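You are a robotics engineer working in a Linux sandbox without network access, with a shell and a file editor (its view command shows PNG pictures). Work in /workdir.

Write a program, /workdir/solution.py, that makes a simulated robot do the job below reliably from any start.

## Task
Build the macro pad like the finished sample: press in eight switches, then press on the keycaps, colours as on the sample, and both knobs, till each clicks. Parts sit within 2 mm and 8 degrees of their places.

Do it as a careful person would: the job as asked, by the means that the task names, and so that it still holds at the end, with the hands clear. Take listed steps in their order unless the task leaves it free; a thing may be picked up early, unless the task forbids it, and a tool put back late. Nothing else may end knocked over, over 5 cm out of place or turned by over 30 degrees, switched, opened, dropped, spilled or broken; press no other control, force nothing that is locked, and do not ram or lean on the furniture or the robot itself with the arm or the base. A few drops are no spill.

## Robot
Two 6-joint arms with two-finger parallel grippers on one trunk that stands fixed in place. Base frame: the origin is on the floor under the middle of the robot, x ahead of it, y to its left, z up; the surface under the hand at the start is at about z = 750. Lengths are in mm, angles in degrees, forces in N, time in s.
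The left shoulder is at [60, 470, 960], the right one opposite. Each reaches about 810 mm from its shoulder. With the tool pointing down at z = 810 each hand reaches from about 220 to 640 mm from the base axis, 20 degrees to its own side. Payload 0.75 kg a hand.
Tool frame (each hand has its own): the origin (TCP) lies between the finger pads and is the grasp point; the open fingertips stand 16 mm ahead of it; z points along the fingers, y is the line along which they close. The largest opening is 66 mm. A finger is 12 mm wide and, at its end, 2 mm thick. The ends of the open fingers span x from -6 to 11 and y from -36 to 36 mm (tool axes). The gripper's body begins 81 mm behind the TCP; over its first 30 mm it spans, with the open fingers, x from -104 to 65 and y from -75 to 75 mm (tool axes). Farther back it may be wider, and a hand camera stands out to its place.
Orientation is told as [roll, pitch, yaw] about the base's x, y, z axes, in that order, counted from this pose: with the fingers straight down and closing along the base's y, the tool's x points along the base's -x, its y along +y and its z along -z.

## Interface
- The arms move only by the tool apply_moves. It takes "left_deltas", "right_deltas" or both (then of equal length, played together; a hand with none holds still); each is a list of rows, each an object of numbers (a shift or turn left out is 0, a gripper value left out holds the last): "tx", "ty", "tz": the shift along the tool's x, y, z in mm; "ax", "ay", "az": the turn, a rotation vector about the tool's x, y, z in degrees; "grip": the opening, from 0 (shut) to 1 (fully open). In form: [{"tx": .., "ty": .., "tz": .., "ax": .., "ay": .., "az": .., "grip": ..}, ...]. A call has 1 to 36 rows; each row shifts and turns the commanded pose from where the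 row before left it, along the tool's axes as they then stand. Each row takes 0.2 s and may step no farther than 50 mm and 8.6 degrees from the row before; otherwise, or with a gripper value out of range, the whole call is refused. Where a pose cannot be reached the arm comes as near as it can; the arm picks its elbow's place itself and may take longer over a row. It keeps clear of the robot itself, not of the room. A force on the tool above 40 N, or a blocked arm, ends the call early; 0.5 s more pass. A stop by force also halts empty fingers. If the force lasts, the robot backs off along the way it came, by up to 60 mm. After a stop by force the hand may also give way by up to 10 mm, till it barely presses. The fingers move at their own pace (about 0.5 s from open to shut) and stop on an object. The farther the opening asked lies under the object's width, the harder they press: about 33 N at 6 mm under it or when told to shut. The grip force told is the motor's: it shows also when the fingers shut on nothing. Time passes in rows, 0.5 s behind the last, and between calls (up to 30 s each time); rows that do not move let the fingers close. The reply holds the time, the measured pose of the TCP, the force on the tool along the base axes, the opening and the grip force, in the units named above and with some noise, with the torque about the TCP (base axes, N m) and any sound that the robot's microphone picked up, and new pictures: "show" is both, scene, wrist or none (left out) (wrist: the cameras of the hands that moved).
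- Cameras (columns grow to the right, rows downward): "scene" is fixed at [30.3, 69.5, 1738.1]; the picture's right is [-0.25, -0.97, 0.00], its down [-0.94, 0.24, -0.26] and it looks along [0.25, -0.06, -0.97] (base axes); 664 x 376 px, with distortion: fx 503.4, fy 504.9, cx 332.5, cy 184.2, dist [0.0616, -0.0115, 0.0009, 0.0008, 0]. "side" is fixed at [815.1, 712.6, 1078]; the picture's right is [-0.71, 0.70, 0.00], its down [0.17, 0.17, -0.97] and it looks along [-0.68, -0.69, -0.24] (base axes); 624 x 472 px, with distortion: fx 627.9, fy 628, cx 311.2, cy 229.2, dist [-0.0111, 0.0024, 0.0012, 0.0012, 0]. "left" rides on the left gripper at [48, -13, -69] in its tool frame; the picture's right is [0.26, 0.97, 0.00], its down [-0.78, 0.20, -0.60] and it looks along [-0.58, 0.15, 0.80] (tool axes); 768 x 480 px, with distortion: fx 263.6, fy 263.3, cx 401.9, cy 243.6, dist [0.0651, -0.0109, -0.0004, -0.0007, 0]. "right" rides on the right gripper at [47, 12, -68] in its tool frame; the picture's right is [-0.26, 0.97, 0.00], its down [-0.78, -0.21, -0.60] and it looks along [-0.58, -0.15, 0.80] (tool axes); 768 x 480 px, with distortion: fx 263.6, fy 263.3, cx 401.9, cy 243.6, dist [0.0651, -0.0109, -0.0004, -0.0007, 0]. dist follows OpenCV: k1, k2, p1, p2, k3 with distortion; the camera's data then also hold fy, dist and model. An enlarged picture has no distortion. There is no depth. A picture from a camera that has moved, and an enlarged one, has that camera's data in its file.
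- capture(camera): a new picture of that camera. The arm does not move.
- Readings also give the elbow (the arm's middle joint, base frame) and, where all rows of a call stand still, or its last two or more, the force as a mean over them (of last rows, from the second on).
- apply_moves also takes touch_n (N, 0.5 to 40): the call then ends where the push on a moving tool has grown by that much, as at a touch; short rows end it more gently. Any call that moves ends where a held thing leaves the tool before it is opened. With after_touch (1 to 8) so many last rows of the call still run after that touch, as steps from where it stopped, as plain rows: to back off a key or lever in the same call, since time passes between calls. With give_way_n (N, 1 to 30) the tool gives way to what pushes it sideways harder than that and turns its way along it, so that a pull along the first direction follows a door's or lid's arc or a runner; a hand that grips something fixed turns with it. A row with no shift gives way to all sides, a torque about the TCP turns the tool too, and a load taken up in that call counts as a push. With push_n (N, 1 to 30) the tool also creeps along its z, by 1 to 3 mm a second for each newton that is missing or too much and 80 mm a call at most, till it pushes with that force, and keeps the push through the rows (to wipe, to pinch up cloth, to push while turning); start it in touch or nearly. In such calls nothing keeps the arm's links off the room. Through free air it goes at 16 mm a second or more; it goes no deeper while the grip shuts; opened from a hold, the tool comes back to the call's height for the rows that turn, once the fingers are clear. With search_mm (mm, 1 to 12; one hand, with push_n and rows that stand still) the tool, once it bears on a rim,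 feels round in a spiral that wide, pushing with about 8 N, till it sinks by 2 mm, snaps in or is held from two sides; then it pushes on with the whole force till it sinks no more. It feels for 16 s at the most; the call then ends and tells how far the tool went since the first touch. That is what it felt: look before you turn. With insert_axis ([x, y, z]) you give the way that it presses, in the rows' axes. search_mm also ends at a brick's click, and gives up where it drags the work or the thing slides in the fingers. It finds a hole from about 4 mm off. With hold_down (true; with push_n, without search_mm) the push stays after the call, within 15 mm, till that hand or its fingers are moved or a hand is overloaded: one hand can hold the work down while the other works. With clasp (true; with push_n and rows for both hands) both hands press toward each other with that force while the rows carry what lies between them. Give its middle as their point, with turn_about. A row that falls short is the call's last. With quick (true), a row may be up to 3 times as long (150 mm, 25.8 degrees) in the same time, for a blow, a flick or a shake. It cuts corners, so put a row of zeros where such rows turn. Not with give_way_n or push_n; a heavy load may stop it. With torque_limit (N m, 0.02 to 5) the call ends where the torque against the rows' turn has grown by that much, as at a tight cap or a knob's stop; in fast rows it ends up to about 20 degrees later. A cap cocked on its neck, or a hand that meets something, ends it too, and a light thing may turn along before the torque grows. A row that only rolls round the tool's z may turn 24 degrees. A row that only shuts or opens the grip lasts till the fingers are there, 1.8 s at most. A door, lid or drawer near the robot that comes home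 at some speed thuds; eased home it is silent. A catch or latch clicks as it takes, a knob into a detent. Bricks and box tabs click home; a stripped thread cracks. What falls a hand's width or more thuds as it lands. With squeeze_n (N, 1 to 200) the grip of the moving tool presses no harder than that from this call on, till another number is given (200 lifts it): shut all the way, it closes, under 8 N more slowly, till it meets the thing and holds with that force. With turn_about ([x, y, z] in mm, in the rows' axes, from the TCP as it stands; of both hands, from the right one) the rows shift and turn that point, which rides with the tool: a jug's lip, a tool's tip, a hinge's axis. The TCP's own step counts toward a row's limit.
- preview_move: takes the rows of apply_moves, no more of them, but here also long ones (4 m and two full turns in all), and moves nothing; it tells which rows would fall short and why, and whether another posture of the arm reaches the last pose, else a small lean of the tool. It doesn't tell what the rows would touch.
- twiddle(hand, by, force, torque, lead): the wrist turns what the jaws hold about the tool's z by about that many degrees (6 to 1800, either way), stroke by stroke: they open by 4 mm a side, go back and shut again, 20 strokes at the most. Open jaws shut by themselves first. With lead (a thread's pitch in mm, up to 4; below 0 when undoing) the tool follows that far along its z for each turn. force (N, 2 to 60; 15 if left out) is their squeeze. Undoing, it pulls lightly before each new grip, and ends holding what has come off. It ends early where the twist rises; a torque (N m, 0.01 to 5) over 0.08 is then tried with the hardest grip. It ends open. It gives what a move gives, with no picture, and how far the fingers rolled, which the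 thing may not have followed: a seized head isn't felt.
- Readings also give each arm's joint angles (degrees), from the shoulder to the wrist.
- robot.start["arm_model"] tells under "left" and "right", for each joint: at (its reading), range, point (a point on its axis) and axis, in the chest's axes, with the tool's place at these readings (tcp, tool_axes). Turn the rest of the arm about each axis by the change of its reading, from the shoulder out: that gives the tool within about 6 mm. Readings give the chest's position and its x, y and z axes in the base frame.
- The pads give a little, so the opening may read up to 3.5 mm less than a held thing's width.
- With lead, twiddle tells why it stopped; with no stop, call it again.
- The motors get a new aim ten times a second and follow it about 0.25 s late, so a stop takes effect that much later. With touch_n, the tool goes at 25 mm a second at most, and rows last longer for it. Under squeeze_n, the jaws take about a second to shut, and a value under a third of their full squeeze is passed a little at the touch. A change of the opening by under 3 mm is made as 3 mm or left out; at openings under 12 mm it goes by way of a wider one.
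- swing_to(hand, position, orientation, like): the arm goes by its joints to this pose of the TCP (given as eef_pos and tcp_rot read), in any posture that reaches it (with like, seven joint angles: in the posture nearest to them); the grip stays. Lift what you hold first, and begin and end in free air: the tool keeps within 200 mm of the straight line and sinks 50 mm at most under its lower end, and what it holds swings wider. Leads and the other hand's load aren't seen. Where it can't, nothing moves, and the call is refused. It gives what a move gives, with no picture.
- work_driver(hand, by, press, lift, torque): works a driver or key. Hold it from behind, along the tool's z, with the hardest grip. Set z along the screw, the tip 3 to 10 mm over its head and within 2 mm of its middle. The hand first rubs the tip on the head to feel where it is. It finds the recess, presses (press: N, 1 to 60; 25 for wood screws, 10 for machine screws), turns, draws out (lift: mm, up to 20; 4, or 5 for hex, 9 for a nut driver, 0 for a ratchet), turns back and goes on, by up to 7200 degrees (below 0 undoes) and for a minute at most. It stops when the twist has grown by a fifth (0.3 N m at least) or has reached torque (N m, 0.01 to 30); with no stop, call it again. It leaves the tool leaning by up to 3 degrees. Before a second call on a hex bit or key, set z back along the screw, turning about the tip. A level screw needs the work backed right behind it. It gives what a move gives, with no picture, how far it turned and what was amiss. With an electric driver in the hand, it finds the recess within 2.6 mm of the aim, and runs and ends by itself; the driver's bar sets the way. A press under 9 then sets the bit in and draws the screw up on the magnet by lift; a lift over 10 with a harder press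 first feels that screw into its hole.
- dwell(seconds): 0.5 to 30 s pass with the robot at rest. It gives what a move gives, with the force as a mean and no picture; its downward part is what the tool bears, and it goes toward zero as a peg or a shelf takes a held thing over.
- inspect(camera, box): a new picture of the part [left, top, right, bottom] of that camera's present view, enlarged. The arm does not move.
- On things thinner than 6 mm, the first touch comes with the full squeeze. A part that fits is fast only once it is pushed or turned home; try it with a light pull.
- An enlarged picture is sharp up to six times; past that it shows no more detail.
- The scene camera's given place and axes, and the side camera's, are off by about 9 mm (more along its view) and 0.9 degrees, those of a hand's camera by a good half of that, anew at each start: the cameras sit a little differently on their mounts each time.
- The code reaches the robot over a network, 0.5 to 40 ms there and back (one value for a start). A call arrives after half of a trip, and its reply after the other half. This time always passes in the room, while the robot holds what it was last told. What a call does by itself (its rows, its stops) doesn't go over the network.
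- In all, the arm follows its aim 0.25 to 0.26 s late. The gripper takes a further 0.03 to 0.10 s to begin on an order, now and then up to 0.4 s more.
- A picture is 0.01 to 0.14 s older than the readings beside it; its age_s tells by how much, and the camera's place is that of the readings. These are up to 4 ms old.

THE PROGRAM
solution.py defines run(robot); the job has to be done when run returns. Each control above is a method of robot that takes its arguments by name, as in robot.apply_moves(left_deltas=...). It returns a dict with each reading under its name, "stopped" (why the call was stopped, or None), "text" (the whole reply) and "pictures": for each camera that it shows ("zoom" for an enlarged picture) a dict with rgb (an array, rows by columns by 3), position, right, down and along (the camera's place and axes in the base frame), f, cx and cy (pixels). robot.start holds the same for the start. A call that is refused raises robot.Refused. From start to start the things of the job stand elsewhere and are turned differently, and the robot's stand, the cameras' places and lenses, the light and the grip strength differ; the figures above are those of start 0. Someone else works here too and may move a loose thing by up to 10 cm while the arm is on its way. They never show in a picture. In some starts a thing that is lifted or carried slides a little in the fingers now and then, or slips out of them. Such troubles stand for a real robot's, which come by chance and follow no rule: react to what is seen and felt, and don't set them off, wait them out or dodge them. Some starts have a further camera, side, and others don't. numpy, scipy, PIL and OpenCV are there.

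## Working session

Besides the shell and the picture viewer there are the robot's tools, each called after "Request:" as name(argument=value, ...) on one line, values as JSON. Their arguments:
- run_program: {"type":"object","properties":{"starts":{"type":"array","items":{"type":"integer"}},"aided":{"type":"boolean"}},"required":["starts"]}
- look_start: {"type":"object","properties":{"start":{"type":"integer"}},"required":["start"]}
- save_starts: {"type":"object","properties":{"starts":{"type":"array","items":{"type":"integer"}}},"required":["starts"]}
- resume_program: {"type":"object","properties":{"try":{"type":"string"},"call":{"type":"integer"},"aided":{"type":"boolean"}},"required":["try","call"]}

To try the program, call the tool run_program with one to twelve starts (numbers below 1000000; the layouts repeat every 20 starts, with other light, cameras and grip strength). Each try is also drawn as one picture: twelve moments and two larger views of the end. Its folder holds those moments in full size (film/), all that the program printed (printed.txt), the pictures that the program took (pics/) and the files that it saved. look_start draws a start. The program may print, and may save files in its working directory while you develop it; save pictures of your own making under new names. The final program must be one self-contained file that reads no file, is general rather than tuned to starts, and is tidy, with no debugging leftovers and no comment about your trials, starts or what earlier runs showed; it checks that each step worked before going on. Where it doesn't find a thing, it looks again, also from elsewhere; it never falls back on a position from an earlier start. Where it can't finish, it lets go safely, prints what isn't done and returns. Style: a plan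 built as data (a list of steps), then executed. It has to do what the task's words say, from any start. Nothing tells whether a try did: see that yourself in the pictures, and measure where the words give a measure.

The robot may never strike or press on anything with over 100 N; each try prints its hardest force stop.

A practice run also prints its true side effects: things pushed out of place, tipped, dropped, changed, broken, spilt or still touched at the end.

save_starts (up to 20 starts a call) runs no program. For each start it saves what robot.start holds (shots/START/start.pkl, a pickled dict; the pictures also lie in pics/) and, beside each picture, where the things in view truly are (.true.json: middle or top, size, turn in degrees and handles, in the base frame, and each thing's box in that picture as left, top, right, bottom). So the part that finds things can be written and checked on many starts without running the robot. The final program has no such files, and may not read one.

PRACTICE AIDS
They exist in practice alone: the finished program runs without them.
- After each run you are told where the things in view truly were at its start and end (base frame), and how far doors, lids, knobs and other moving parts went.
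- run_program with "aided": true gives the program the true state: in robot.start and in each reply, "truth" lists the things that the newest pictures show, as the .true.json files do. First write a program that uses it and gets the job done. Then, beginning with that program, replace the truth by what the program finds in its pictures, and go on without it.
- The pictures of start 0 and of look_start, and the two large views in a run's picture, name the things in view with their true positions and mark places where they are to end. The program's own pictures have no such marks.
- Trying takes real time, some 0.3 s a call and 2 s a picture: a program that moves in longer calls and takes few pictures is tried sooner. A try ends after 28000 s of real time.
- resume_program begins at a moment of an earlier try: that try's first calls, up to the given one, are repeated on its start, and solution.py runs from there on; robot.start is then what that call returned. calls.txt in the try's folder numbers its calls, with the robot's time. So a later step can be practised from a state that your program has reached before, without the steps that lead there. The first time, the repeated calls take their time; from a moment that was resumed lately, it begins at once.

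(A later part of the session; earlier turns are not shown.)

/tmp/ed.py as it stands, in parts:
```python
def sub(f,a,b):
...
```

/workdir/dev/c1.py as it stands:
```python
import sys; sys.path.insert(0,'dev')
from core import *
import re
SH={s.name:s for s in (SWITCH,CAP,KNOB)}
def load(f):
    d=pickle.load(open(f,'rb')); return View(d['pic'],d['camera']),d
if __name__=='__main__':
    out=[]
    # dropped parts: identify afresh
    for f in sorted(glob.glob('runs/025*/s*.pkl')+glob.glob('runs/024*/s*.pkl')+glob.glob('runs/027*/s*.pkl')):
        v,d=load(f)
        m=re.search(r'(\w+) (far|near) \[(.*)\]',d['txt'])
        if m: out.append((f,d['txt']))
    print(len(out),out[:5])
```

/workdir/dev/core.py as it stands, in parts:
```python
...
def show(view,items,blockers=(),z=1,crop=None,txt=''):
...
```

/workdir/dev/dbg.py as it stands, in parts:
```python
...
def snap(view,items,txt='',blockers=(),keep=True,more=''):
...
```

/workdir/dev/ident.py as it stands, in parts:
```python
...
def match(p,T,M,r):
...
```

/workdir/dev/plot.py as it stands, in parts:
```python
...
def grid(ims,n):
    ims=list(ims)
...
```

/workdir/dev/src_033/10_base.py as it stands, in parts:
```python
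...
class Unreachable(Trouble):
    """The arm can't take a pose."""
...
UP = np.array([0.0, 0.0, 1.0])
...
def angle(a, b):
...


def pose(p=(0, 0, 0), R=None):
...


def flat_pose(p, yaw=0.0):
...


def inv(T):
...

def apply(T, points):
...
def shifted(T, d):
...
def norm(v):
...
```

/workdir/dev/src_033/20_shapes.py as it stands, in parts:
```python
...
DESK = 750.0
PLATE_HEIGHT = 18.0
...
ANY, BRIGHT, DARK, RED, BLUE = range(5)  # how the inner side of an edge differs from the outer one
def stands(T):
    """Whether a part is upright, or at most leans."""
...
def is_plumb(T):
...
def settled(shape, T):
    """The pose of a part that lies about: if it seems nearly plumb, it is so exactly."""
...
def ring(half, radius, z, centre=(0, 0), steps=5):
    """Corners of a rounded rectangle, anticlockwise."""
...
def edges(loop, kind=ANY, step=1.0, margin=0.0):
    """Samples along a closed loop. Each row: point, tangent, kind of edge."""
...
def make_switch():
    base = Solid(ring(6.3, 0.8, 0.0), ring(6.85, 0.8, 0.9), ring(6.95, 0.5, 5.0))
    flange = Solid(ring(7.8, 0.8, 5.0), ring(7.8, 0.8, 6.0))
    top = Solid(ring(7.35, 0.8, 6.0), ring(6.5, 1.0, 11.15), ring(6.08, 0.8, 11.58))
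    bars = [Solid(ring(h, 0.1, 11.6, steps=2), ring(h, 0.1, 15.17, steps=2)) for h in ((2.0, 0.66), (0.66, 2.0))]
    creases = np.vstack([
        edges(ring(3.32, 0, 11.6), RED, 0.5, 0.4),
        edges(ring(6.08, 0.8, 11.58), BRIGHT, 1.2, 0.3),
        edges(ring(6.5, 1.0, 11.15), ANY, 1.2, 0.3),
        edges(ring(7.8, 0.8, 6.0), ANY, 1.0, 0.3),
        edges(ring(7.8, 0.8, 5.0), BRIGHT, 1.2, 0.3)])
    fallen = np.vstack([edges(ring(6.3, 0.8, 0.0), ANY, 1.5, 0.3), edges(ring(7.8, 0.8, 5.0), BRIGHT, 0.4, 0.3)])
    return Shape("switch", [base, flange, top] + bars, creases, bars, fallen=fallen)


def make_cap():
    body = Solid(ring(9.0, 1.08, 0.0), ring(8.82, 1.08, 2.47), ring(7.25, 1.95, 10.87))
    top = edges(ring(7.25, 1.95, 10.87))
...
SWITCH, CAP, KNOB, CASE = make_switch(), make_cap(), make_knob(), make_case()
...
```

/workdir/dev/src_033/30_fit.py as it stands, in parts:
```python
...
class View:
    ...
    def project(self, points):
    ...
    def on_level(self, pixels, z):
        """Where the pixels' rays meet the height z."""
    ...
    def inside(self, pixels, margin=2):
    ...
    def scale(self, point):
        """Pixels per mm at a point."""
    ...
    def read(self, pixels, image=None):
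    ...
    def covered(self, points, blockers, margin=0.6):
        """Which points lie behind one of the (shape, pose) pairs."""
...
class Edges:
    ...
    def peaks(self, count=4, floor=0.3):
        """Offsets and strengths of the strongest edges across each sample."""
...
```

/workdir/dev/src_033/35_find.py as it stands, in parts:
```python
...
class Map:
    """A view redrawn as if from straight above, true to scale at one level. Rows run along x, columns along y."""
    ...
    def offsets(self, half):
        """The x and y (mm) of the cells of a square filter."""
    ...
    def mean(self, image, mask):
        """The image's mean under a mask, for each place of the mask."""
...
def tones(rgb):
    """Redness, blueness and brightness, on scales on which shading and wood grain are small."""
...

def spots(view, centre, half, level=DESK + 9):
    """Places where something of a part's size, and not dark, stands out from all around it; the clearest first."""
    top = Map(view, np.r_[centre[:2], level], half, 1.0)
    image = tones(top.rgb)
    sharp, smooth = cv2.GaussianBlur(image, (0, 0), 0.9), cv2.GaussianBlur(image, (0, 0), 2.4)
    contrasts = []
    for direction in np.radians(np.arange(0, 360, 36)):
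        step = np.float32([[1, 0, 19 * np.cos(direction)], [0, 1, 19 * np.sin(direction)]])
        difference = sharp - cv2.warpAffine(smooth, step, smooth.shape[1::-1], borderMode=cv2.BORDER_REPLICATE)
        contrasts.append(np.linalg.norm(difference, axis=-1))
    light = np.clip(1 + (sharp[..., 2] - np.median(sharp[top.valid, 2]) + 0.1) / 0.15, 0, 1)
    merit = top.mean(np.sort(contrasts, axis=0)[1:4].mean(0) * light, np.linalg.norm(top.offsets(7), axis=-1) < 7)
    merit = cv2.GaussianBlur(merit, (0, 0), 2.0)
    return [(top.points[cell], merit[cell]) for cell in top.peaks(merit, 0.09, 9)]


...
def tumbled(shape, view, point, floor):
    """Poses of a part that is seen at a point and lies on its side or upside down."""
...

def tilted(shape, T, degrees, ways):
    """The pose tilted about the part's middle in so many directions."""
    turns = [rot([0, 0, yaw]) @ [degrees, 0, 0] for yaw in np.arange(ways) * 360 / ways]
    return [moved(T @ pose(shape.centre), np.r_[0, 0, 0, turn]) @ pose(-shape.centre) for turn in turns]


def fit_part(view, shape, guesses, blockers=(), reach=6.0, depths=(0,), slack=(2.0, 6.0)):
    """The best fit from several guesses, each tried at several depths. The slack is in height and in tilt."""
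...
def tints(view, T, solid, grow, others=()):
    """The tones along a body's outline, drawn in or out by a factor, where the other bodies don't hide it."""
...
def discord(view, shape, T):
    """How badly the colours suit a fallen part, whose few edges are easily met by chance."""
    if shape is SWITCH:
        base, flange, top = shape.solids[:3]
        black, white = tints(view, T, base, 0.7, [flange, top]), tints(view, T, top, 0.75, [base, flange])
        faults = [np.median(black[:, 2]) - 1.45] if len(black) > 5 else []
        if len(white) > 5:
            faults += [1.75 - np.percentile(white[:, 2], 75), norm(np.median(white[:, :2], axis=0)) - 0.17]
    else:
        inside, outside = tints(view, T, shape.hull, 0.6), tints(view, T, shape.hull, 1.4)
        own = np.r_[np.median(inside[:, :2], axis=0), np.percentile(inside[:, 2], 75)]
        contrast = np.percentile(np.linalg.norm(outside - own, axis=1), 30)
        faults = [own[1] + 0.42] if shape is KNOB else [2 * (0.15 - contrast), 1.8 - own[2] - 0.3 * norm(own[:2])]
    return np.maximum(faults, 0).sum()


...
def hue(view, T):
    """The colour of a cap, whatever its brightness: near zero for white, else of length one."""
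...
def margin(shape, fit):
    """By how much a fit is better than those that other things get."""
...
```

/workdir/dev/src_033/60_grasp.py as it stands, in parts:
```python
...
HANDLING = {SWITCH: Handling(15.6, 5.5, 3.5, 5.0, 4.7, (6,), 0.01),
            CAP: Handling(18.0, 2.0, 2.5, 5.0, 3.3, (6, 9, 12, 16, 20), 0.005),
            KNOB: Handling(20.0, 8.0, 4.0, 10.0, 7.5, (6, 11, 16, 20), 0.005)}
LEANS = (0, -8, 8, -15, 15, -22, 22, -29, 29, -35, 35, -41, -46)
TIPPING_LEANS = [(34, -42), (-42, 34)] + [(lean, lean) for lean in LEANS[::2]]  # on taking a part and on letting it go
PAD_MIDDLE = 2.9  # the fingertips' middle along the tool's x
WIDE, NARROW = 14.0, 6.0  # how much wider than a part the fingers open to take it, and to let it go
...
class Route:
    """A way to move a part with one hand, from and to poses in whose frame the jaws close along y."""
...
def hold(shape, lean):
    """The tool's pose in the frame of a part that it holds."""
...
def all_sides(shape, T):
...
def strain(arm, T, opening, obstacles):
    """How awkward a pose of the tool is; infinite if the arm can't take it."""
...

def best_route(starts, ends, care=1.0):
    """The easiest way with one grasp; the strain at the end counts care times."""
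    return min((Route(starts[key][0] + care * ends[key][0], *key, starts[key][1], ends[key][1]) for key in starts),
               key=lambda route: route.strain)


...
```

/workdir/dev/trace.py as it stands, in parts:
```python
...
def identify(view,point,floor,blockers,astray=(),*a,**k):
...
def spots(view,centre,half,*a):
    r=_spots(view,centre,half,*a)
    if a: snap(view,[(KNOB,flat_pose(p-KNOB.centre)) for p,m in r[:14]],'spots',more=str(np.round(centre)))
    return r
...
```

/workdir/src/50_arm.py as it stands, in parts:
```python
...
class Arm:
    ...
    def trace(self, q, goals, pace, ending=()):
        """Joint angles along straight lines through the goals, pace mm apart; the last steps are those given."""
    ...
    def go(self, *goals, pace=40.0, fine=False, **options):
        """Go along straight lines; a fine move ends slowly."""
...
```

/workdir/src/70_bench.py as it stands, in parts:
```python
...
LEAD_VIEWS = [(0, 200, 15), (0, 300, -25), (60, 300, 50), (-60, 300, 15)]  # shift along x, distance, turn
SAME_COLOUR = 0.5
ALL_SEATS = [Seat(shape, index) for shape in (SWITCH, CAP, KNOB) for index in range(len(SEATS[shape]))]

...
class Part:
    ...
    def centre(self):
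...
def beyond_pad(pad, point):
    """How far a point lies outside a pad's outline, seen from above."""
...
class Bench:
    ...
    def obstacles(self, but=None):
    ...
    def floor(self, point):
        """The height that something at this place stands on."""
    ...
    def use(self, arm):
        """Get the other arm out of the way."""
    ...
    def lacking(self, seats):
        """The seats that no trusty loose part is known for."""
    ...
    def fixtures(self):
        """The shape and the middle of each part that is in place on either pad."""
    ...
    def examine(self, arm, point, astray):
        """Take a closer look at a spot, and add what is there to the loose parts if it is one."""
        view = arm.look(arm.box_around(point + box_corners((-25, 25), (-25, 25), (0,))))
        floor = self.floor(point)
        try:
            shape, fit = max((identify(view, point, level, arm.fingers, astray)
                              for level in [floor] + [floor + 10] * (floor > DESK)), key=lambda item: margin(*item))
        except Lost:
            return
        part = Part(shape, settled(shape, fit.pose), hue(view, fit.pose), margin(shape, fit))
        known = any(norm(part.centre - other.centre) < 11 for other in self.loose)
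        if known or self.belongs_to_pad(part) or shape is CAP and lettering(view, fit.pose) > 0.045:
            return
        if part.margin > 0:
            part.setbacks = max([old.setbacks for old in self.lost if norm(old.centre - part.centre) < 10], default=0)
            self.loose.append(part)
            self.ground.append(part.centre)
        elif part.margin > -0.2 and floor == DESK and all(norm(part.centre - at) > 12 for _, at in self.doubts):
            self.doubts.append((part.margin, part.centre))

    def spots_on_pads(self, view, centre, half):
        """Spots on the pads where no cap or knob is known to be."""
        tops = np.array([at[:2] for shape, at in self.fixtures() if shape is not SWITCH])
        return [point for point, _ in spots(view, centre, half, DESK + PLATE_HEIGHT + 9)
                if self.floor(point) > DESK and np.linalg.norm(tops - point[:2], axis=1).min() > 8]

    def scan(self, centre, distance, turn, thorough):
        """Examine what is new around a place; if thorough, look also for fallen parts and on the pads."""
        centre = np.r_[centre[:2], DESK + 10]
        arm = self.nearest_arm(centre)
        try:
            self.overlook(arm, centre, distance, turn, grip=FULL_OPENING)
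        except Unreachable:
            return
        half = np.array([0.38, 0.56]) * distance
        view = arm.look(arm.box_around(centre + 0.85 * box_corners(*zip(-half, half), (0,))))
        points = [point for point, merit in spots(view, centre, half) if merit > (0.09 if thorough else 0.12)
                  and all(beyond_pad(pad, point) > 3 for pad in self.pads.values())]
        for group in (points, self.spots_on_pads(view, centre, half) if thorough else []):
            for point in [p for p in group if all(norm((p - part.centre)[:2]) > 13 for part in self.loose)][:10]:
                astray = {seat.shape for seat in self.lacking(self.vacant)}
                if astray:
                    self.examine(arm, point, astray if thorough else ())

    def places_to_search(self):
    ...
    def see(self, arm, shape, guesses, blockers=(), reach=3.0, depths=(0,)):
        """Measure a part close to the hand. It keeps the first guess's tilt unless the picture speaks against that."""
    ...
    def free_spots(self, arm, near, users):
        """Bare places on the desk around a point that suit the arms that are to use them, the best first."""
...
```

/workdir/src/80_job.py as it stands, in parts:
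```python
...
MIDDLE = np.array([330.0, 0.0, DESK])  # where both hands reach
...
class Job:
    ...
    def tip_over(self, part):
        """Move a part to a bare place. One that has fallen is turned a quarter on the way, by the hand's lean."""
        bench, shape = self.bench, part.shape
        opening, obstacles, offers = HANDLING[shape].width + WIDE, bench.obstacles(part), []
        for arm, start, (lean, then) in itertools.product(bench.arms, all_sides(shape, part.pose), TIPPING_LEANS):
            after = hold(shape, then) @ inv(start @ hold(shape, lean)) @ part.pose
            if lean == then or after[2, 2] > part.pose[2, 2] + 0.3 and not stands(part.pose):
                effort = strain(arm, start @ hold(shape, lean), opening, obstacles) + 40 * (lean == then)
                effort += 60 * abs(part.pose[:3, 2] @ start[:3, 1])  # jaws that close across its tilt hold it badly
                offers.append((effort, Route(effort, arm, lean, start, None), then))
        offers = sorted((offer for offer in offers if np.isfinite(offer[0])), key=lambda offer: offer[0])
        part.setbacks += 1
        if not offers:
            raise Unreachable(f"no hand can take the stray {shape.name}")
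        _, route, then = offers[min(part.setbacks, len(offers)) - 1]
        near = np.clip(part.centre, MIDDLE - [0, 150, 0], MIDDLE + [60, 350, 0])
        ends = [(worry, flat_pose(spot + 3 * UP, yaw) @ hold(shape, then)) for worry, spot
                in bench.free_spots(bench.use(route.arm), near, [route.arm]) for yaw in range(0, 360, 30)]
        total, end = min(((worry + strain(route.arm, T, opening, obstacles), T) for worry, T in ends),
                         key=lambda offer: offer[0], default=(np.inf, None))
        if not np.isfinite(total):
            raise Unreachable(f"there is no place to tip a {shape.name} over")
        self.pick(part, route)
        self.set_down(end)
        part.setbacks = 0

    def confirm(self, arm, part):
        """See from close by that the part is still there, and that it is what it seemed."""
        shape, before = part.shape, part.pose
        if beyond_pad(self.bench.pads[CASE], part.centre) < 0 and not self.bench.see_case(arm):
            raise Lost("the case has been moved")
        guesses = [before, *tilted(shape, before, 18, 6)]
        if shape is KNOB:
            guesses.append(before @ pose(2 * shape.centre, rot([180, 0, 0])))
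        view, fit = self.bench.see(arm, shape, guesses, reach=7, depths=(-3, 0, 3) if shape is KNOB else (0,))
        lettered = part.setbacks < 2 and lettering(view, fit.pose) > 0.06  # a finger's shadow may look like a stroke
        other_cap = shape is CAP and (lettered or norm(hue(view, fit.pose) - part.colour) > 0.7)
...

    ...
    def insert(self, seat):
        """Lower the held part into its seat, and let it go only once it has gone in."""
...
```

View /workdir/dev/o.png

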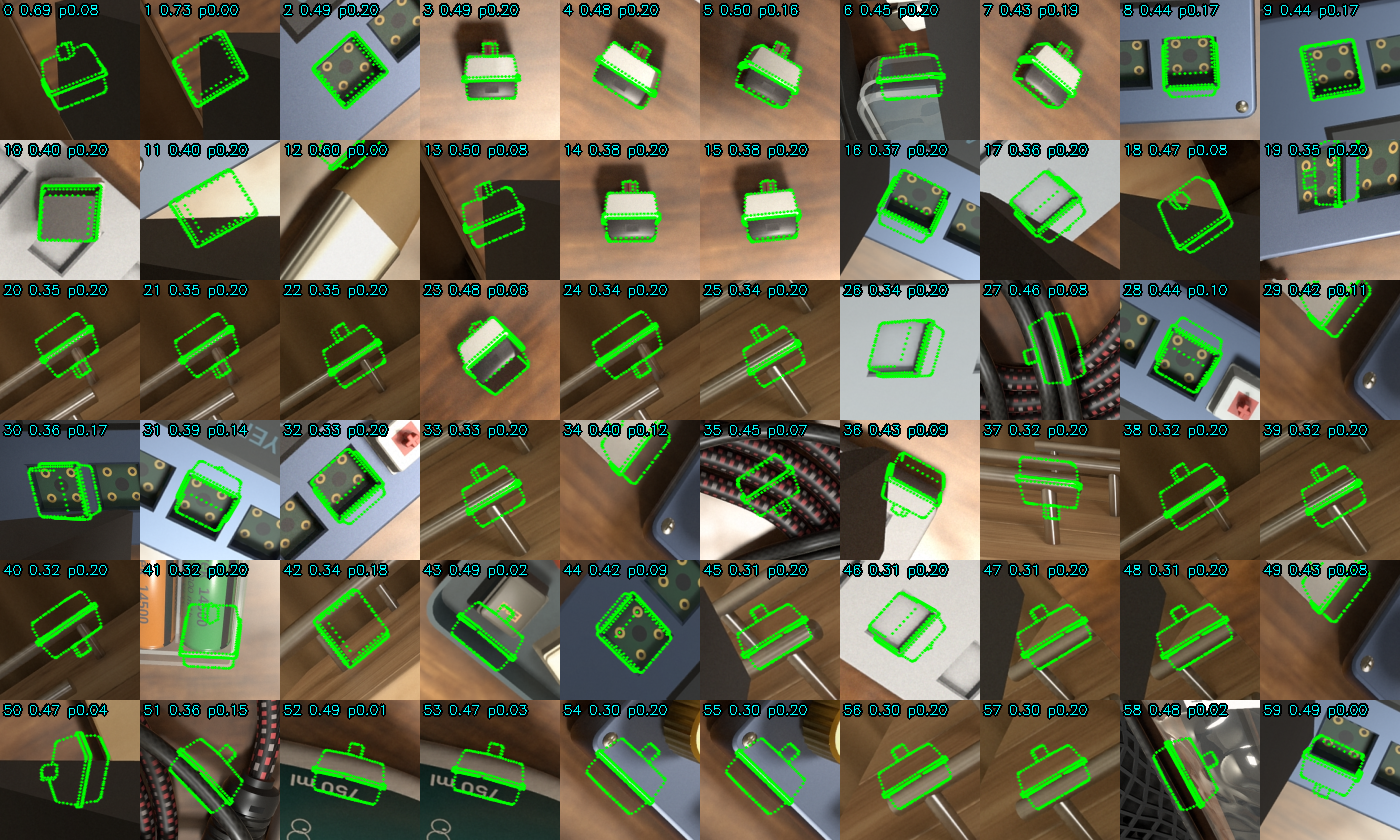

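```bash
cd /workdir; cat > dev/d3.py <<'E'
import sys; sys.path.insert(0,'dev')
import core
from c1 import *
from multiprocessing import Pool
cv2.setNumThreads(1)
data=pickle.load(open('dev/fall.pkl','rb'))
known={}
for d in data:
    if d['kind']!='id': known.setdefault(d['run'],[]).append(apply(d['T'],SH[d['n']].centre))
known['runs/034_start0'].append(np.array([351,287,766.])); known['runs/034_start7'].append(np.array([387,87,775.]))
POS=[d for d in data if d['kind']=='id' and d['true'] is not None and d['true'][0]=='switch' and norm((d['at']-d['true'][1])[:2])<9]
POS=[d for d in POS if 'start0' not in d['run']]+[d for d in POS if 'start0' in d['run']][::3]
POS+=[d for d in data if d['f'].endswith(('start0/s1438.pkl','start0/s1114.pkl'))]
NEG=[d for d in data if d['kind']=='id' and d['n']=='switch' and d['tilt']>42 and all(norm((d['pos']-k)[:2])>25 for k in known[d['run']])]
NEG.sort(key=lambda d:-d['sc']); U=[]
for d in NEG:
    if sum(norm(d['pos']-u['pos'])<8 and d['run']==u['run'] for u in U)<2: U.append(d)
NEG=U[:70]
CLOSE=[d for d in data if d['kind']!='id' and d['n']=='switch'][::2]
def discord2(view,shape,T):
    base, flange, top = shape.solids[:3]
    black, white = tints(view, T, base, 0.7, [flange, top]), tints(view, T, top, 0.75, [base, flange])
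    lit, faults = 1.75, []
    if len(white) > 5:
        lit = np.percentile(white[:, 2], 75)
        faults += [1.75 - lit, 3 * (norm(np.median(white[white[:, 2] >= lit, :2], axis=0)) - 0.11)]
    if len(black) > 5:
        faults += [np.percentile(black[:, 2], 25) - lit + 0.25]
    return np.maximum(faults, 0).sum()
E_=edges
V={'old':SWITCH.fallen,
 'a':np.vstack([E_(ring(6.3, 0.8, 0.0), ANY, 1.5, 0.3), E_(ring(7.8, 0.8, 5.0), ANY, 0.6, 0.3),E_(ring(6.5,1,11.15),ANY,1.0,0.3),E_(ring(3.32, 0, 11.6), RED, 0.7, 0.4)]),
 'b':np.vstack([E_(ring(6.3, 0.8, 0.0), ANY, 1.5, 0.3), E_(ring(7.8, 0.8, 5.0), BRIGHT, 0.6, 0.3),E_(ring(6.5,1,11.15),ANY,1.0,0.3),E_(ring(3.32, 0, 11.6), RED, 0.7, 0.4)]),
 'c':np.vstack([E_(ring(6.3, 0.8, 0.0), ANY, 1.5, 0.3), E_(ring(7.8, 0.8, 5.0), BRIGHT, 1.0, 0.3),E_(ring(6.08,.8,11.58),ANY,1.0,0.3),E_(ring(3.32, 0, 11.6), RED, 0.7, 0.4)])}
def one(a):
    d,name=a; SWITCH.fallen=V[name]; core.discord=discord2
    v,x=load(d['f']); bl=[]
    try:
        if d['kind']=='id':
            f=fit_part(v,SWITCH,tumbled(SWITCH,v,d['at'],d['fl']),bl,8,slack=(2,8))
        else: f=fit_part(v,SWITCH,[d['T'],*tilted(SWITCH,d['T'],18,6)],bl,7)
    except Lost: return 0,0,0,pose()
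    return f.score-max(0,.75-f.visible),min(.2,discord2(v,SWITCH,f.pose)),f.visible,f.pose
if __name__=='__main__':
    print(len(POS),len(NEG),len(CLOSE))
    with Pool(2) as p:
        for name in sys.argv[1:]:
            t=time.time(); R={k:p.map(one,[(d,name) for d in D]) for k,D in (('pos',POS),('close',CLOSE),('neg',NEG))}
            pickle.dump(R,open(f'/tmp/R_{name}.pkl','wb'))
            print(name,round(time.time()-t))
            print(' pos  ',np.sort([r[0] for r in R['pos']]))
            print('  z   ',np.sort([apply(r[3],SWITCH.corners)[:,2].min()-d['fl'] for r,d in zip(R['pos'],POS)]).round())
            print(' close',np.sort([r[0] for r in R['close']]))
            print(' neg  ',np.sort([r[0] for r in R['neg']])[::-1][:30])
E
OMP_NUM_THREADS=1 timeout 570 python3 dev/d3.py old a b c
```

```text
33 70 26
old 91
 pos   [0.38 0.41 0.53 0.54 0.55 0.57 0.57 0.58 0.58 0.59 0.59 0.6  0.6  0.64 0.64 0.64 0.65 0.66 0.66 0.66 0.67 0.68 0.68 0.68 0.69 0.69 0.7  0.7  0.7  0.71 0.72 0.73 0.75]
  z    [-13. -10.  -8.  -8.  -8.  -7.  -6.  -3.  -2.  -2.  -2.  -1.  -1.  -1.  -1.  -0.   0.   1.   1.   1.   1.   1.   1.   1.   1.   1.   2.   2.   2.   2.   2.   2.   6.]
 close [0.36 0.45 0.47 0.48 0.5  0.51 0.51 0.52 0.53 0.54 0.55 0.56 0.57 0.57 0.58 0.59 0.59 0.6  0.62 0.62 0.63 0.64 0.64 0.64 0.67 0.67]
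 neg   [0.68 0.68 0.67 0.67 0.66 0.66 0.65 0.65 0.64 0.64 0.64 0.63 0.57 0.57 0.55 0.52 0.51 0.51 0.5  0.49 0.49 0.49 0.48 0.47 0.47 0.46 0.46 0.45 0.45 0.44]
a 90
 pos   [0.2  0.38 0.4  0.47 0.58 0.59 0.59 0.59 0.59 0.6  0.6  0.6  0.61 0.61 0.62 0.63 0.63 0.63 0.64 0.64 0.64 0.64 0.65 0.66 0.66 0.67 0.67 0.67 0.67 0.67 0.67 0.68 0.69]
  z    [-9. -8. -8. -8. -7. -7. -6. -5. -3. -1.  0.  0.  0.  0.  1.  1.  1.  1.  1.  1.  1.  1.  1.  1.  2.  2.  2.  2.  2.  2.  2.  3.  3.]
 close [0.42 0.5  0.53 0.55 0.56 0.56 0.57 0.57 0.58 0.58 0.58 0.59 0.59 0.62 0.63 0.64 0.64 0.64 0.65 0.65 0.66 0.66 0.66 0.67 0.68 0.68]
 neg   [0.68 0.64 0.63 0.62 0.59 0.59 0.53 0.53 0.51 0.51 0.46 0.44 0.43 0.43 0.4  0.39 0.39 0.39 0.38 0.37 0.37 0.36 0.36 0.36 0.35 0.35 0.34 0.34 0.33 0.33]
b 89
 pos   [0.14 0.35 0.4  0.55 0.55 0.56 0.56 0.57 0.58 0.58 0.58 0.58 0.59 0.59 0.59 0.59 0.6  0.6  0.6  0.61 0.61 0.63 0.63 0.64 0.64 0.64 0.65 0.66 0.66 0.66 0.66 0.67 0.67]
  z    [-9. -9. -8. -8. -7. -6. -6. -3. -0.  0.  0.  0.  0.  0.  1.  1.  1.  1.  1.  1.  1.  1.  1.  1.  1.  1.  2.  2.  2.  3.  3.  3.  8.]
 close [0.41 0.47 0.47 0.48 0.49 0.5  0.51 0.52 0.52 0.53 0.54 0.55 0.55 0.56 0.57 0.59 0.59 0.6  0.61 0.62 0.62 0.62 0.63 0.64 0.65 0.66]
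 neg   [0.65 0.64 0.63 0.62 0.61 0.59 0.58 0.56 0.54 0.52 0.51 0.51 0.48 0.47 0.47 0.47 0.45 0.45 0.42 0.41 0.4  0.39 0.39 0.38 0.37 0.37 0.37 0.36 0.36 0.33]
c 86
 pos   [0.22 0.28 0.41 0.52 0.57 0.58 0.6  0.61 0.62 0.62 0.63 0.63 0.63 0.63 0.63 0.63 0.64 0.65 0.66 0.67 0.67 0.67 0.67 0.68 0.68 0.68 0.68 0.69 0.69 0.69 0.71 0.71 0.71]
  z    [-9. -8. -7. -7. -6. -6. -4. -1. -0. -0.  0.  1.  1.  1.  1.  1.  1.  1.  1.  1.  1.  1.  1.  1.  2.  2.  2.  2.  2.  3.  5.  6.  8.]
 close [0.34 0.35 0.36 0.41 0.5  0.53 0.54 0.55 0.55 0.56 0.56 0.57 0.57 0.58 0.58 0.6  0.61 0.63 0.64 0.65 0.65 0.65 0.65 0.66 0.66 0.68]
 neg   [0.6  0.59 0.57 0.57 0.56 0.54 0.52 0.51 0.5  0.48 0.47 0.45 0.42 0.41 0.41 0.4  0.39 0.38 0.38 0.35 0.33 0.31 0.31 0.3  0.3  0.3  0.3  0.3  0.28 0.28]
```

```bash
cd /workdir; cat > dev/d4.py <<'E'
import sys; sys.path.insert(0,'dev')
from d3 import *
name=sys.argv[1]; R=pickle.load(open(f'/tmp/R_{name}.pkl','rb')); SWITCH.fallen=V[name]
rows=[]
def tile(d,r,tag):
    v,x=load(d['f']); T=r[3]
    z=apply(T,SWITCH.corners)[:,2].min()-d.get('fl',750)
    return cv2.resize(show(v,[(SWITCH,T)],z=4.5/v.scale(T[:3,3]),crop=85,txt=f'{tag}{r[0]:.2f} p{r[1]:.2f} z{z:.0f} t{angle(T[:3,2],UP):.0f}'),(170,170))
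P=sorted(zip(POS,R['pos']),key=lambda a:a[1][0]); N=sorted(zip(NEG,R['neg']),key=lambda a:-a[1][0])
Z=sorted(P,key=lambda a:apply(a[1][3],SWITCH.corners)[:,2].min()-a[0]['fl'])
C=sorted(zip(CLOSE,R['close']),key=lambda a:a[1][0])
ims=[tile(d,r,'P') for d,r in P[:8]]+[tile(d,r,'Z') for d,r in Z[:8]]+[tile(d,r,'C') for d,r in C[:8]]+[tile(d,r,'N') for d,r in N[:16]]
cv2.imwrite('dev/o.png',np.vstack([np.hstack(ims[i:i+8]) for i in range(0,len(ims),8)]))
E
python3 dev/d4.py a
```

```text
(no output)
```

View /workdir/dev/o.png

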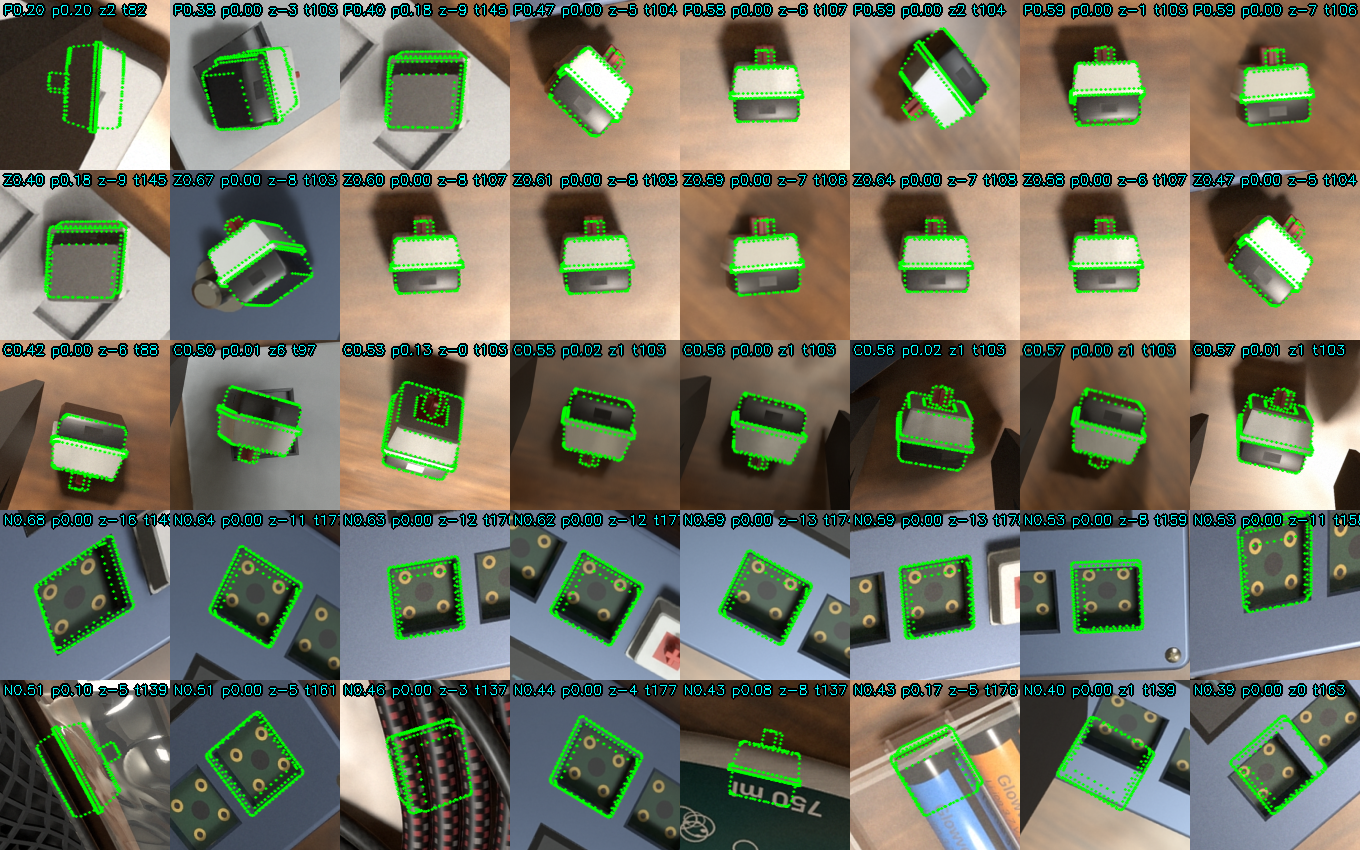

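```bash
cd /workdir; cat > dev/d5.py <<'E'
import sys; sys.path.insert(0,'dev')
from c1 import *
def spots2(view, centre, half, level=DESK + 9, dark=False):
    top = Map(view, np.r_[centre[:2], level], half, 1.0)
    image = tones(top.rgb)
    sharp, smooth = cv2.GaussianBlur(image, (0, 0), 0.9), cv2.GaussianBlur(image, (0, 0), 2.4)
    contrasts = []
    for direction in np.radians(np.arange(0, 360, 36)):
        step = np.float32([[1, 0, 19 * np.cos(direction)], [0, 1, 19 * np.sin(direction)]])
        difference = sharp - cv2.warpAffine(smooth, step, smooth.shape[1::-1], borderMode=cv2.BORDER_REPLICATE)
        contrasts.append(np.linalg.norm(difference, axis=-1))
    light = np.clip(1 + (sharp[..., 2] - np.median(sharp[top.valid, 2]) + 0.1) / 0.15, 0, 1)
    merit = top.mean(np.sort(contrasts, axis=0)[1:4].mean(0) * (1-light if dark else light), np.linalg.norm(top.offsets(7), axis=-1) < 7)
    merit = cv2.GaussianBlur(merit, (0, 0), 2.0)
    return [(top.points[cell], merit[cell]) for cell in top.peaks(merit, 0.05, 9)]
run='runs/034_start7'; L=open(run+'/log.txt').read().split('\n'); ims=[]; dist=300
for l in L:
    m=re.match(r'scan \[.*?\] (\d+)',l)
    if m: dist=int(m[1])
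    m=re.match(r'  snap (\d+) spots \[(.*)\]',l)
    if not m: continue
    n=int(m[1]); c=np.array([float(x) for x in m[2].split()]); half=np.array([.38,.56])*dist
    for name,p,lev in [('tray',np.array([409,167,765.]),759)]*(48<n<255)+[('case',np.array([385,86,777.]),777)]*(n>190):
        if (abs(p-c)[:2]>half).any(): continue
        v,d=load(f'{run}/s{n:03d}.pkl'); u=v.project(p)
        if not v.inside(u): continue
        S=spots2(v,c,half,lev,True); pp=v.on_level(u,lev)
        r=[(i,round(float(m_),2),round(norm((q-pp)[:2]),1)) for i,(q,m_) in enumerate(S) if norm((q-pp)[:2])<14]
        print(n,name,dist,len(S),sum(m_>.09 for q,m_ in S),r)
        if len(ims)<9: ims.append(cv2.resize(show(v,[(KNOB,flat_pose(q-KNOB.centre)) for q,m_ in S if m_>.09][:12],txt=str(n)),None,fx=.6,fy=.6))
cv2.imwrite('dev/o.png',grid(ims,3))
E
python3 dev/d5.py
```

```text
50 tray 200 15 11 [(1, 0.36, 5.1)]
64 tray 300 22 13 [(0, 0.34, 5.3)]
77 tray 300 22 12 [(0, 0.14, 6.2)]
93 tray 300 24 15 [(0, 0.35, 6.4)]
154 tray 300 17 14 [(0, 0.32, 5.4)]
194 case 200 9 8 [(2, 0.25, 1.4)]
204 tray 300 20 16 [(0, 0.38, 5.3)]
204 case 300 21 18 [(2, 0.28, 1.0)]
226 tray 300 16 11 [(0, 0.3, 5.7)]
226 case 300 15 11 [(2, 0.16, 3.0)]
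282 case 300 9 8 []
445 case 300 14 10 [(1, 0.17, 3.2)]
554 case 300 17 10 [(1, 0.18, 2.2)]
845 case 300 14 9 [(1, 0.17, 3.0)]
961 case 300 16 12 [(1, 0.17, 2.0)]
1271 case 300 14 10 [(1, 0.17, 3.0)]
1383 case 300 16 10 [(1, 0.18, 2.0)]
```

View /workdir/dev/o.png

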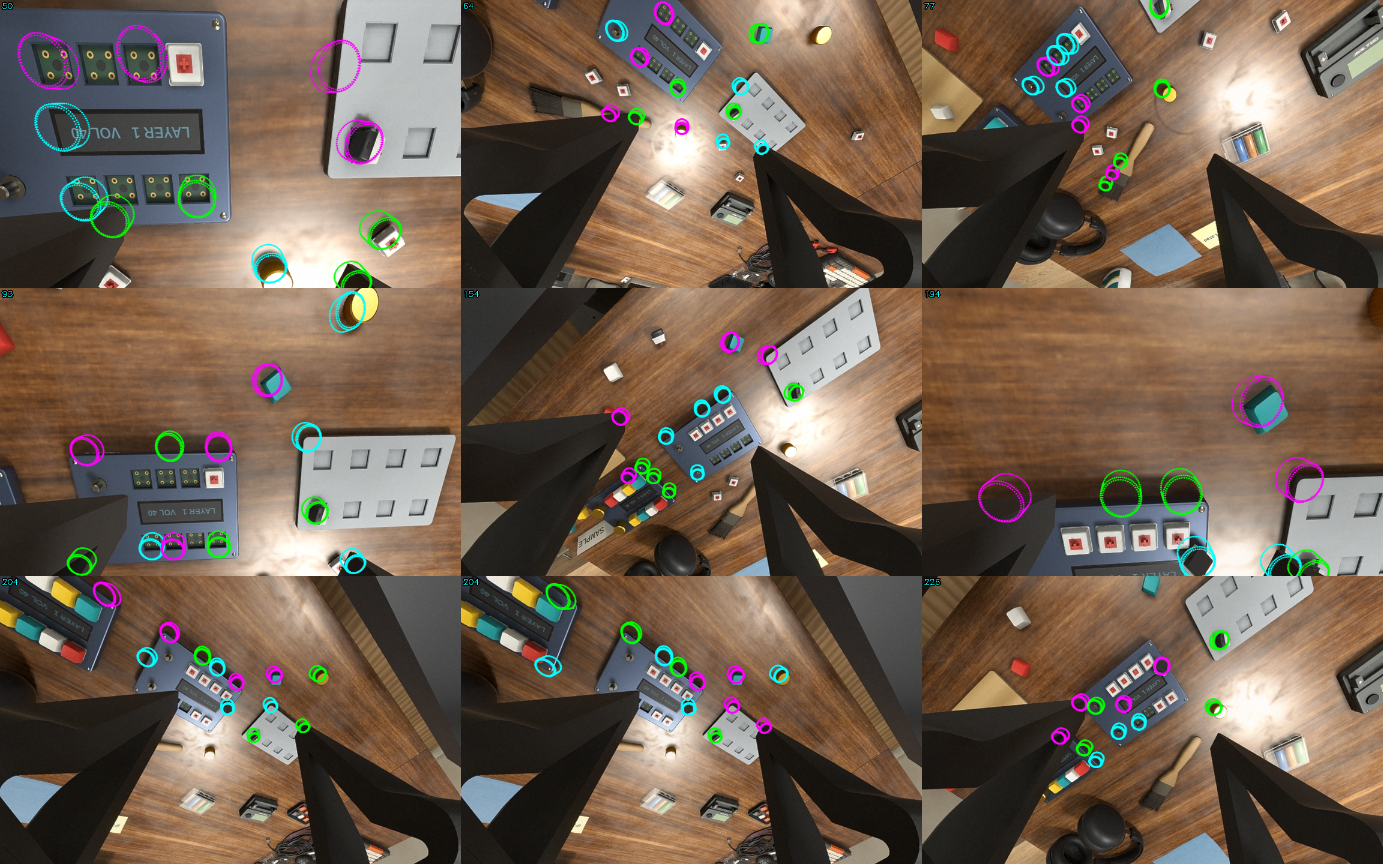

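```bash
cd /workdir; cat dev/ed.py; cat > /tmp/e.py <<'E'
from ed import sub
sub('src/20_shapes.py','''    creases = np.vstack([
        edges(ring(3.32, 0, 11.6), RED, 0.5, 0.4),
        edges(ring(6.08, 0.8, 11.58), BRIGHT, 1.2, 0.3),
        edges(ring(6.5, 1.0, 11.15), ANY, 1.2, 0.3),
        edges(ring(7.8, 0.8, 6.0), ANY, 1.0, 0.3),
        edges(ring(7.8, 0.8, 5.0), BRIGHT, 1.2, 0.3)])
    fallen = np.vstack([edges(ring(6.3, 0.8, 0.0), ANY, 1.5, 0.3), edges(ring(7.8, 0.8, 5.0), BRIGHT, 0.4, 0.3)])
''','''    creases = np.vstack([
        edges(ring(3.32, 0, 11.6), RED, 0.5, 0.4),
        edges(ring(6.08, 0.8, 11.58), BRIGHT, 1.2, 0.3),
        edges(ring(6.5, 1.0, 11.15), ANY, 1.2, 0.3),
        edges(ring(7.8, 0.8, 6.0), ANY, 1.0, 0.3),
        edges(ring(7.8, 0.8, 5.0), BRIGHT, 1.2, 0.3)])
    fallen = np.vstack([
        edges(ring(3.32, 0, 11.6), RED, 0.7, 0.4),
        edges(ring(6.5, 1.0, 11.15), ANY, 1.0, 0.3),
        edges(ring(7.8, 0.8, 5.0), ANY, 0.6, 0.3),
        edges(ring(6.3, 0.8, 0.0), ANY, 1.5, 0.3)])
''')
sub('src/35_find.py','''def spots(view, centre, half, level=DESK + 9):
    """Places where something of a part's size, and not dark, stands out from all around it; the clearest first."""
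''','''def spots(view, centre, half, level, dark):
    """Places where something light, or dark, of a part's size stands out from all around it; the clearest first."""
''')
sub('src/35_find.py','''    merit = top.mean(np.sort(contrasts, axis=0)[1:4].mean(0) * light, np.linalg.norm(top.offsets(7), axis=-1) < 7)
    merit = cv2.GaussianBlur(merit, (0, 0), 2.0)
''','''    merit = np.sort(contrasts, axis=0)[1:4].mean(0) * (1 - light if dark else light)
    merit = cv2.GaussianBlur(top.mean(merit, np.linalg.norm(top.offsets(7), axis=-1) < 7), (0, 0), 2.0)
''')
sub('src/35_find.py','''        faults = [np.median(black[:, 2]) - 1.45] if len(black) > 5 else []
        if len(white) > 5:
            faults += [1.75 - np.percentile(white[:, 2], 75), norm(np.median(white[:, :2], axis=0)) - 0.17]
''','''        lit, faults = 1.75, []
        if len(white) > 5:
            lit = np.percentile(white[:, 2], 75)
            faults += [1.75 - lit, 3 * (norm(np.median(white[white[:, 2] >= lit, :2], axis=0)) - 0.11)]
        if len(black) > 5:
            faults.append(np.percentile(black[:, 2], 25) + 0.25 - lit)
''')
sub('src/35_find.py','''def tilted(shape, T, degrees, ways):''','''def unsunk(view, shape, T):
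    """The pose, moved toward the eye as far as it has the part lie within the desk."""
    sight = view.eye - apply(T, shape.centre)
    return shifted(T, max(0.0, DESK - 1 - apply(T, shape.corners)[:, 2].min()) * sight / sight[2])


def tilted(shape, T, degrees, ways):''')
sub('src/70_bench.py','''            shape, fit = max((identify(view, point, level, arm.fingers, astray)
                              for level in [floor] + [floor + 10] * (floor > DESK)), key=lambda item: margin(*item))
        except Lost:
            return
        part = Part(shape, settled(shape, fit.pose), hue(view, fit.pose), margin(shape, fit))
''','''            found = [identify(view, point, floor, arm.fingers, astray)]
            if floor > DESK or astray and -0.2 < margin(*found[0]) < 0.05:  # it may lie on top of something
                found.append(identify(view, point, floor + 10, arm.fingers, astray))
        except Lost:
            return
        shape, fit = max(found, key=lambda item: margin(*item))
        part = Part(shape, settled(shape, unsunk(view, shape, fit.pose)), hue(view, fit.pose), margin(shape, fit))
''')
sub('src/70_bench.py','''    def spots_on_pads(self, view, centre, half):
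        """Spots on the pads where no cap or knob is known to be."""
        tops = np.array([at[:2] for shape, at in self.fixtures() if shape is not SWITCH])
        return [point for point, _ in spots(view, centre, half, DESK + PLATE_HEIGHT + 9)
                if self.floor(point) > DESK and np.linalg.norm(tops - point[:2], axis=1).min() > 8]

    def scan(self, centre, distance, turn, thorough):
        """Examine what is new around a place; if thorough, look also for fallen parts and on the pads."""
''','''    def is_open(self, point):
        """Whether a stray part might be at a point: on the desk, or on a pad where no cap or knob is known to be."""
        taken = [(part.centre, 13) for part in self.loose]
        if point[2] > DESK + PLATE_HEIGHT:
            taken += [(at, 8) for shape, at in self.fixtures() if shape is not SWITCH]
        beyond = min(beyond_pad(pad, point) for pad in self.pads.values())
        return (beyond < 0 if point[2] > DESK + PLATE_HEIGHT else beyond > 3) \\
            and all(norm((point - at)[:2]) > room for at, room in taken)

    def scan(self, centre, distance, turn, thorough):
        """Examine what is new around a place; if thorough, look also for fallen parts and on the pads."""
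''')
sub('src/70_bench.py','''        points = [point for point, merit in spots(view, centre, half) if merit > (0.09 if thorough else 0.12)
                  and all(beyond_pad(pad, point) > 3 for pad in self.pads.values())]
        for group in (points, self.spots_on_pads(view, centre, half) if thorough else []):
            for point in [p for p in group if all(norm((p - part.centre)[:2]) > 13 for part in self.loose)][:10]:
                astray = {seat.shape for seat in self.lacking(self.vacant)}
                if astray:
                    self.examine(arm, point, astray if thorough else ())
''','''        for floor, dark, most in SPOT_KINDS if thorough else SPOT_KINDS[:1]:
            points = [point for point, merit in spots(view, centre, half, floor + 9, dark)
                      if (thorough or merit > 0.12) and self.is_open(point)
                      and not (dark and view.covered(point[None], arm.fingers, 2)[0])]
            for point in points[:most]:
                astray = {seat.shape for seat in self.lacking(self.vacant)}
                if astray - {CAP} if dark else astray:
                    self.examine(arm, point, astray if thorough else ())
''')
sub('src/70_bench.py','''SAME_COLOUR = 0.5
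''','''# The kinds of spots in a picture: on what they lie, whether they are dark, and how many of them are examined.
SPOT_KINDS = [(DESK, False, 10), (DESK, True, 3), (DESK + PLATE_HEIGHT, False, 10), (DESK + PLATE_HEIGHT, True, 5)]
SAME_COLOUR = 0.5
''')
sub('src/80_job.py','''        opening, obstacles, offers = HANDLING[shape].width + WIDE, bench.obstacles(part), []
        for arm, start, (lean, then) in itertools.product(bench.arms, all_sides(shape, part.pose), TIPPING_LEANS):
            after = hold(shape, then) @ inv(start @ hold(shape, lean)) @ part.pose
            if lean == then or after[2, 2] > part.pose[2, 2] + 0.3 and not stands(part.pose):
                effort = strain(arm, start @ hold(shape, lean), opening, obstacles) + 40 * (lean == then)
                effort += 60 * abs(part.pose[:3, 2] @ start[:3, 1])  # jaws that close across its tilt hold it badly
                offers.append((effort, Route(effort, arm, lean, start, None), then))
        offers = sorted((offer for offer in offers if np.isfinite(offer[0])), key=lambda offer: offer[0])
        part.setbacks += 1
        if not offers:
            raise Unreachable(f"no hand can take the stray {shape.name}")
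        _, route, then = offers[min(part.setbacks, len(offers)) - 1]
        near = np.clip(part.centre, MIDDLE - [0, 150, 0], MIDDLE + [60, 350, 0])
        ends = [(worry, flat_pose(spot + 3 * UP, yaw) @ hold(shape, then)) for worry, spot
                in bench.free_spots(bench.use(route.arm), near, [route.arm]) for yaw in range(0, 360, 30)]
        total, end = min(((worry + strain(route.arm, T, opening, obstacles), T) for worry, T in ends),
                         key=lambda offer: offer[0], default=(np.inf, None))
''','''        opening, obstacles = HANDLING[shape].width + WIDE, bench.obstacles(part)
        offers = tipping_ways(bench.arms, shape, part.pose, TIPPING_LEANS + CARRYING_LEANS, obstacles)
        part.setbacks += 1
        if not offers:
            raise Unreachable(f"no hand can take the stray {shape.name}")
        route, then = offers[min(part.setbacks, len(offers)) - 1]
        held, ends = inv(route.start @ hold(shape, route.lean)) @ part.pose, []
        near = np.clip(part.centre, MIDDLE - [0, 150, 0], MIDDLE + [60, 350, 0])
        for worry, spot in bench.free_spots(bench.use(route.arm), near, [route.arm]):
            for T in [flat_pose(spot + 3 * UP, yaw) @ hold(shape, then) for yaw in range(0, 360, 30)]:
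                further = [way.strain for way, _ in tipping_ways(bench.arms, shape, T @ held, TIPPING_LEANS, obstacles)]
                ends.append((worry + strain(route.arm, T, opening, obstacles) + min([*further, 45]), T))
        total, end = min(ends, key=lambda offer: offer[0], default=(np.inf, None))
''')
sub('src/80_job.py','''        view, fit = self.bench.see(arm, shape, guesses, reach=7, depths=(-3, 0, 3) if shape is KNOB else (0,))
''','''        depths = (0,) if is_plumb(before) and shape is not KNOB else (-3, 0, 3)
        view, fit = self.bench.see(arm, shape, guesses, reach=7, depths=depths)
''')
sub('src/60_grasp.py','''TIPPING_LEANS = [(34, -42), (-42, 34)] + [(lean, lean) for lean in LEANS[::2]]  # on taking a part and on letting it go
''','''TIPPING_LEANS = [(34, -42), (-42, 34)]  # on taking a part and on letting it go
CARRYING_LEANS = [(lean, lean) for lean in LEANS[::2]]
''')
sub('src/60_grasp.py','''def best_route(''','''def tipping_ways(arms, shape, T, leans, obstacles):
    """The routes from a stray part's pose, the easiest first, each with the lean at which to let it go."""
    offers = []
    for arm, start, (lean, then) in itertools.product(arms, all_sides(shape, T), leans):
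        after = hold(shape, then) @ inv(start @ hold(shape, lean)) @ T
        if lean == then or after[2, 2] > T[2, 2] + 0.3 and not stands(T):
            effort = strain(arm, start @ hold(shape, lean), HANDLING[shape].width + WIDE, obstacles)
            effort += 40 * (lean == then) + 60 * abs(T[:3, 2] @ start[:3, 1])  # jaws across its tilt hold it badly
            offers.append((Route(effort, arm, lean, start, None), then))
    return sorted((offer for offer in offers if np.isfinite(offer[0].strain)), key=lambda offer: offer[0].strain)


def best_route(''')
sub('dev/trace.py','''    if a: snap(view,[(KNOB,flat_pose(p-KNOB.centre)) for p,m in r[:14]],'spots',more=str(np.round(centre)))''','''    if a==(DESK+9,True): snap(view,[(KNOB,flat_pose(p-KNOB.centre)) for p,m in r[:6]],'spots',more=str(np.round(centre)))''')
E
PYTHONPATH=dev python3 /tmp/e.py; awk 'length>120' src/*.py; grep -n "all_sides" src/*.py
```

```text
def sub(f,a,b):
    f='/workdir/'+f if not f.startswith('/') else f
    s=open(f).read(); assert s.count(a)==1,(f,a,s.count(a)); open(f,'w').write(s.replace(a,b))
src/60_grasp.py:80:def all_sides(shape, T):
src/60_grasp.py:117:    for arm, start, (lean, then) in itertools.product(arms, all_sides(shape, T), leans):
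src/70_bench.py:34:        frames = all_sides(self.shape, self.pose)
src/80_job.py:127:                there = ways(bench.arms, shape, all_sides(shape, flat_pose(spot, yaw)), WIDE, bench.obstacles(part))
```

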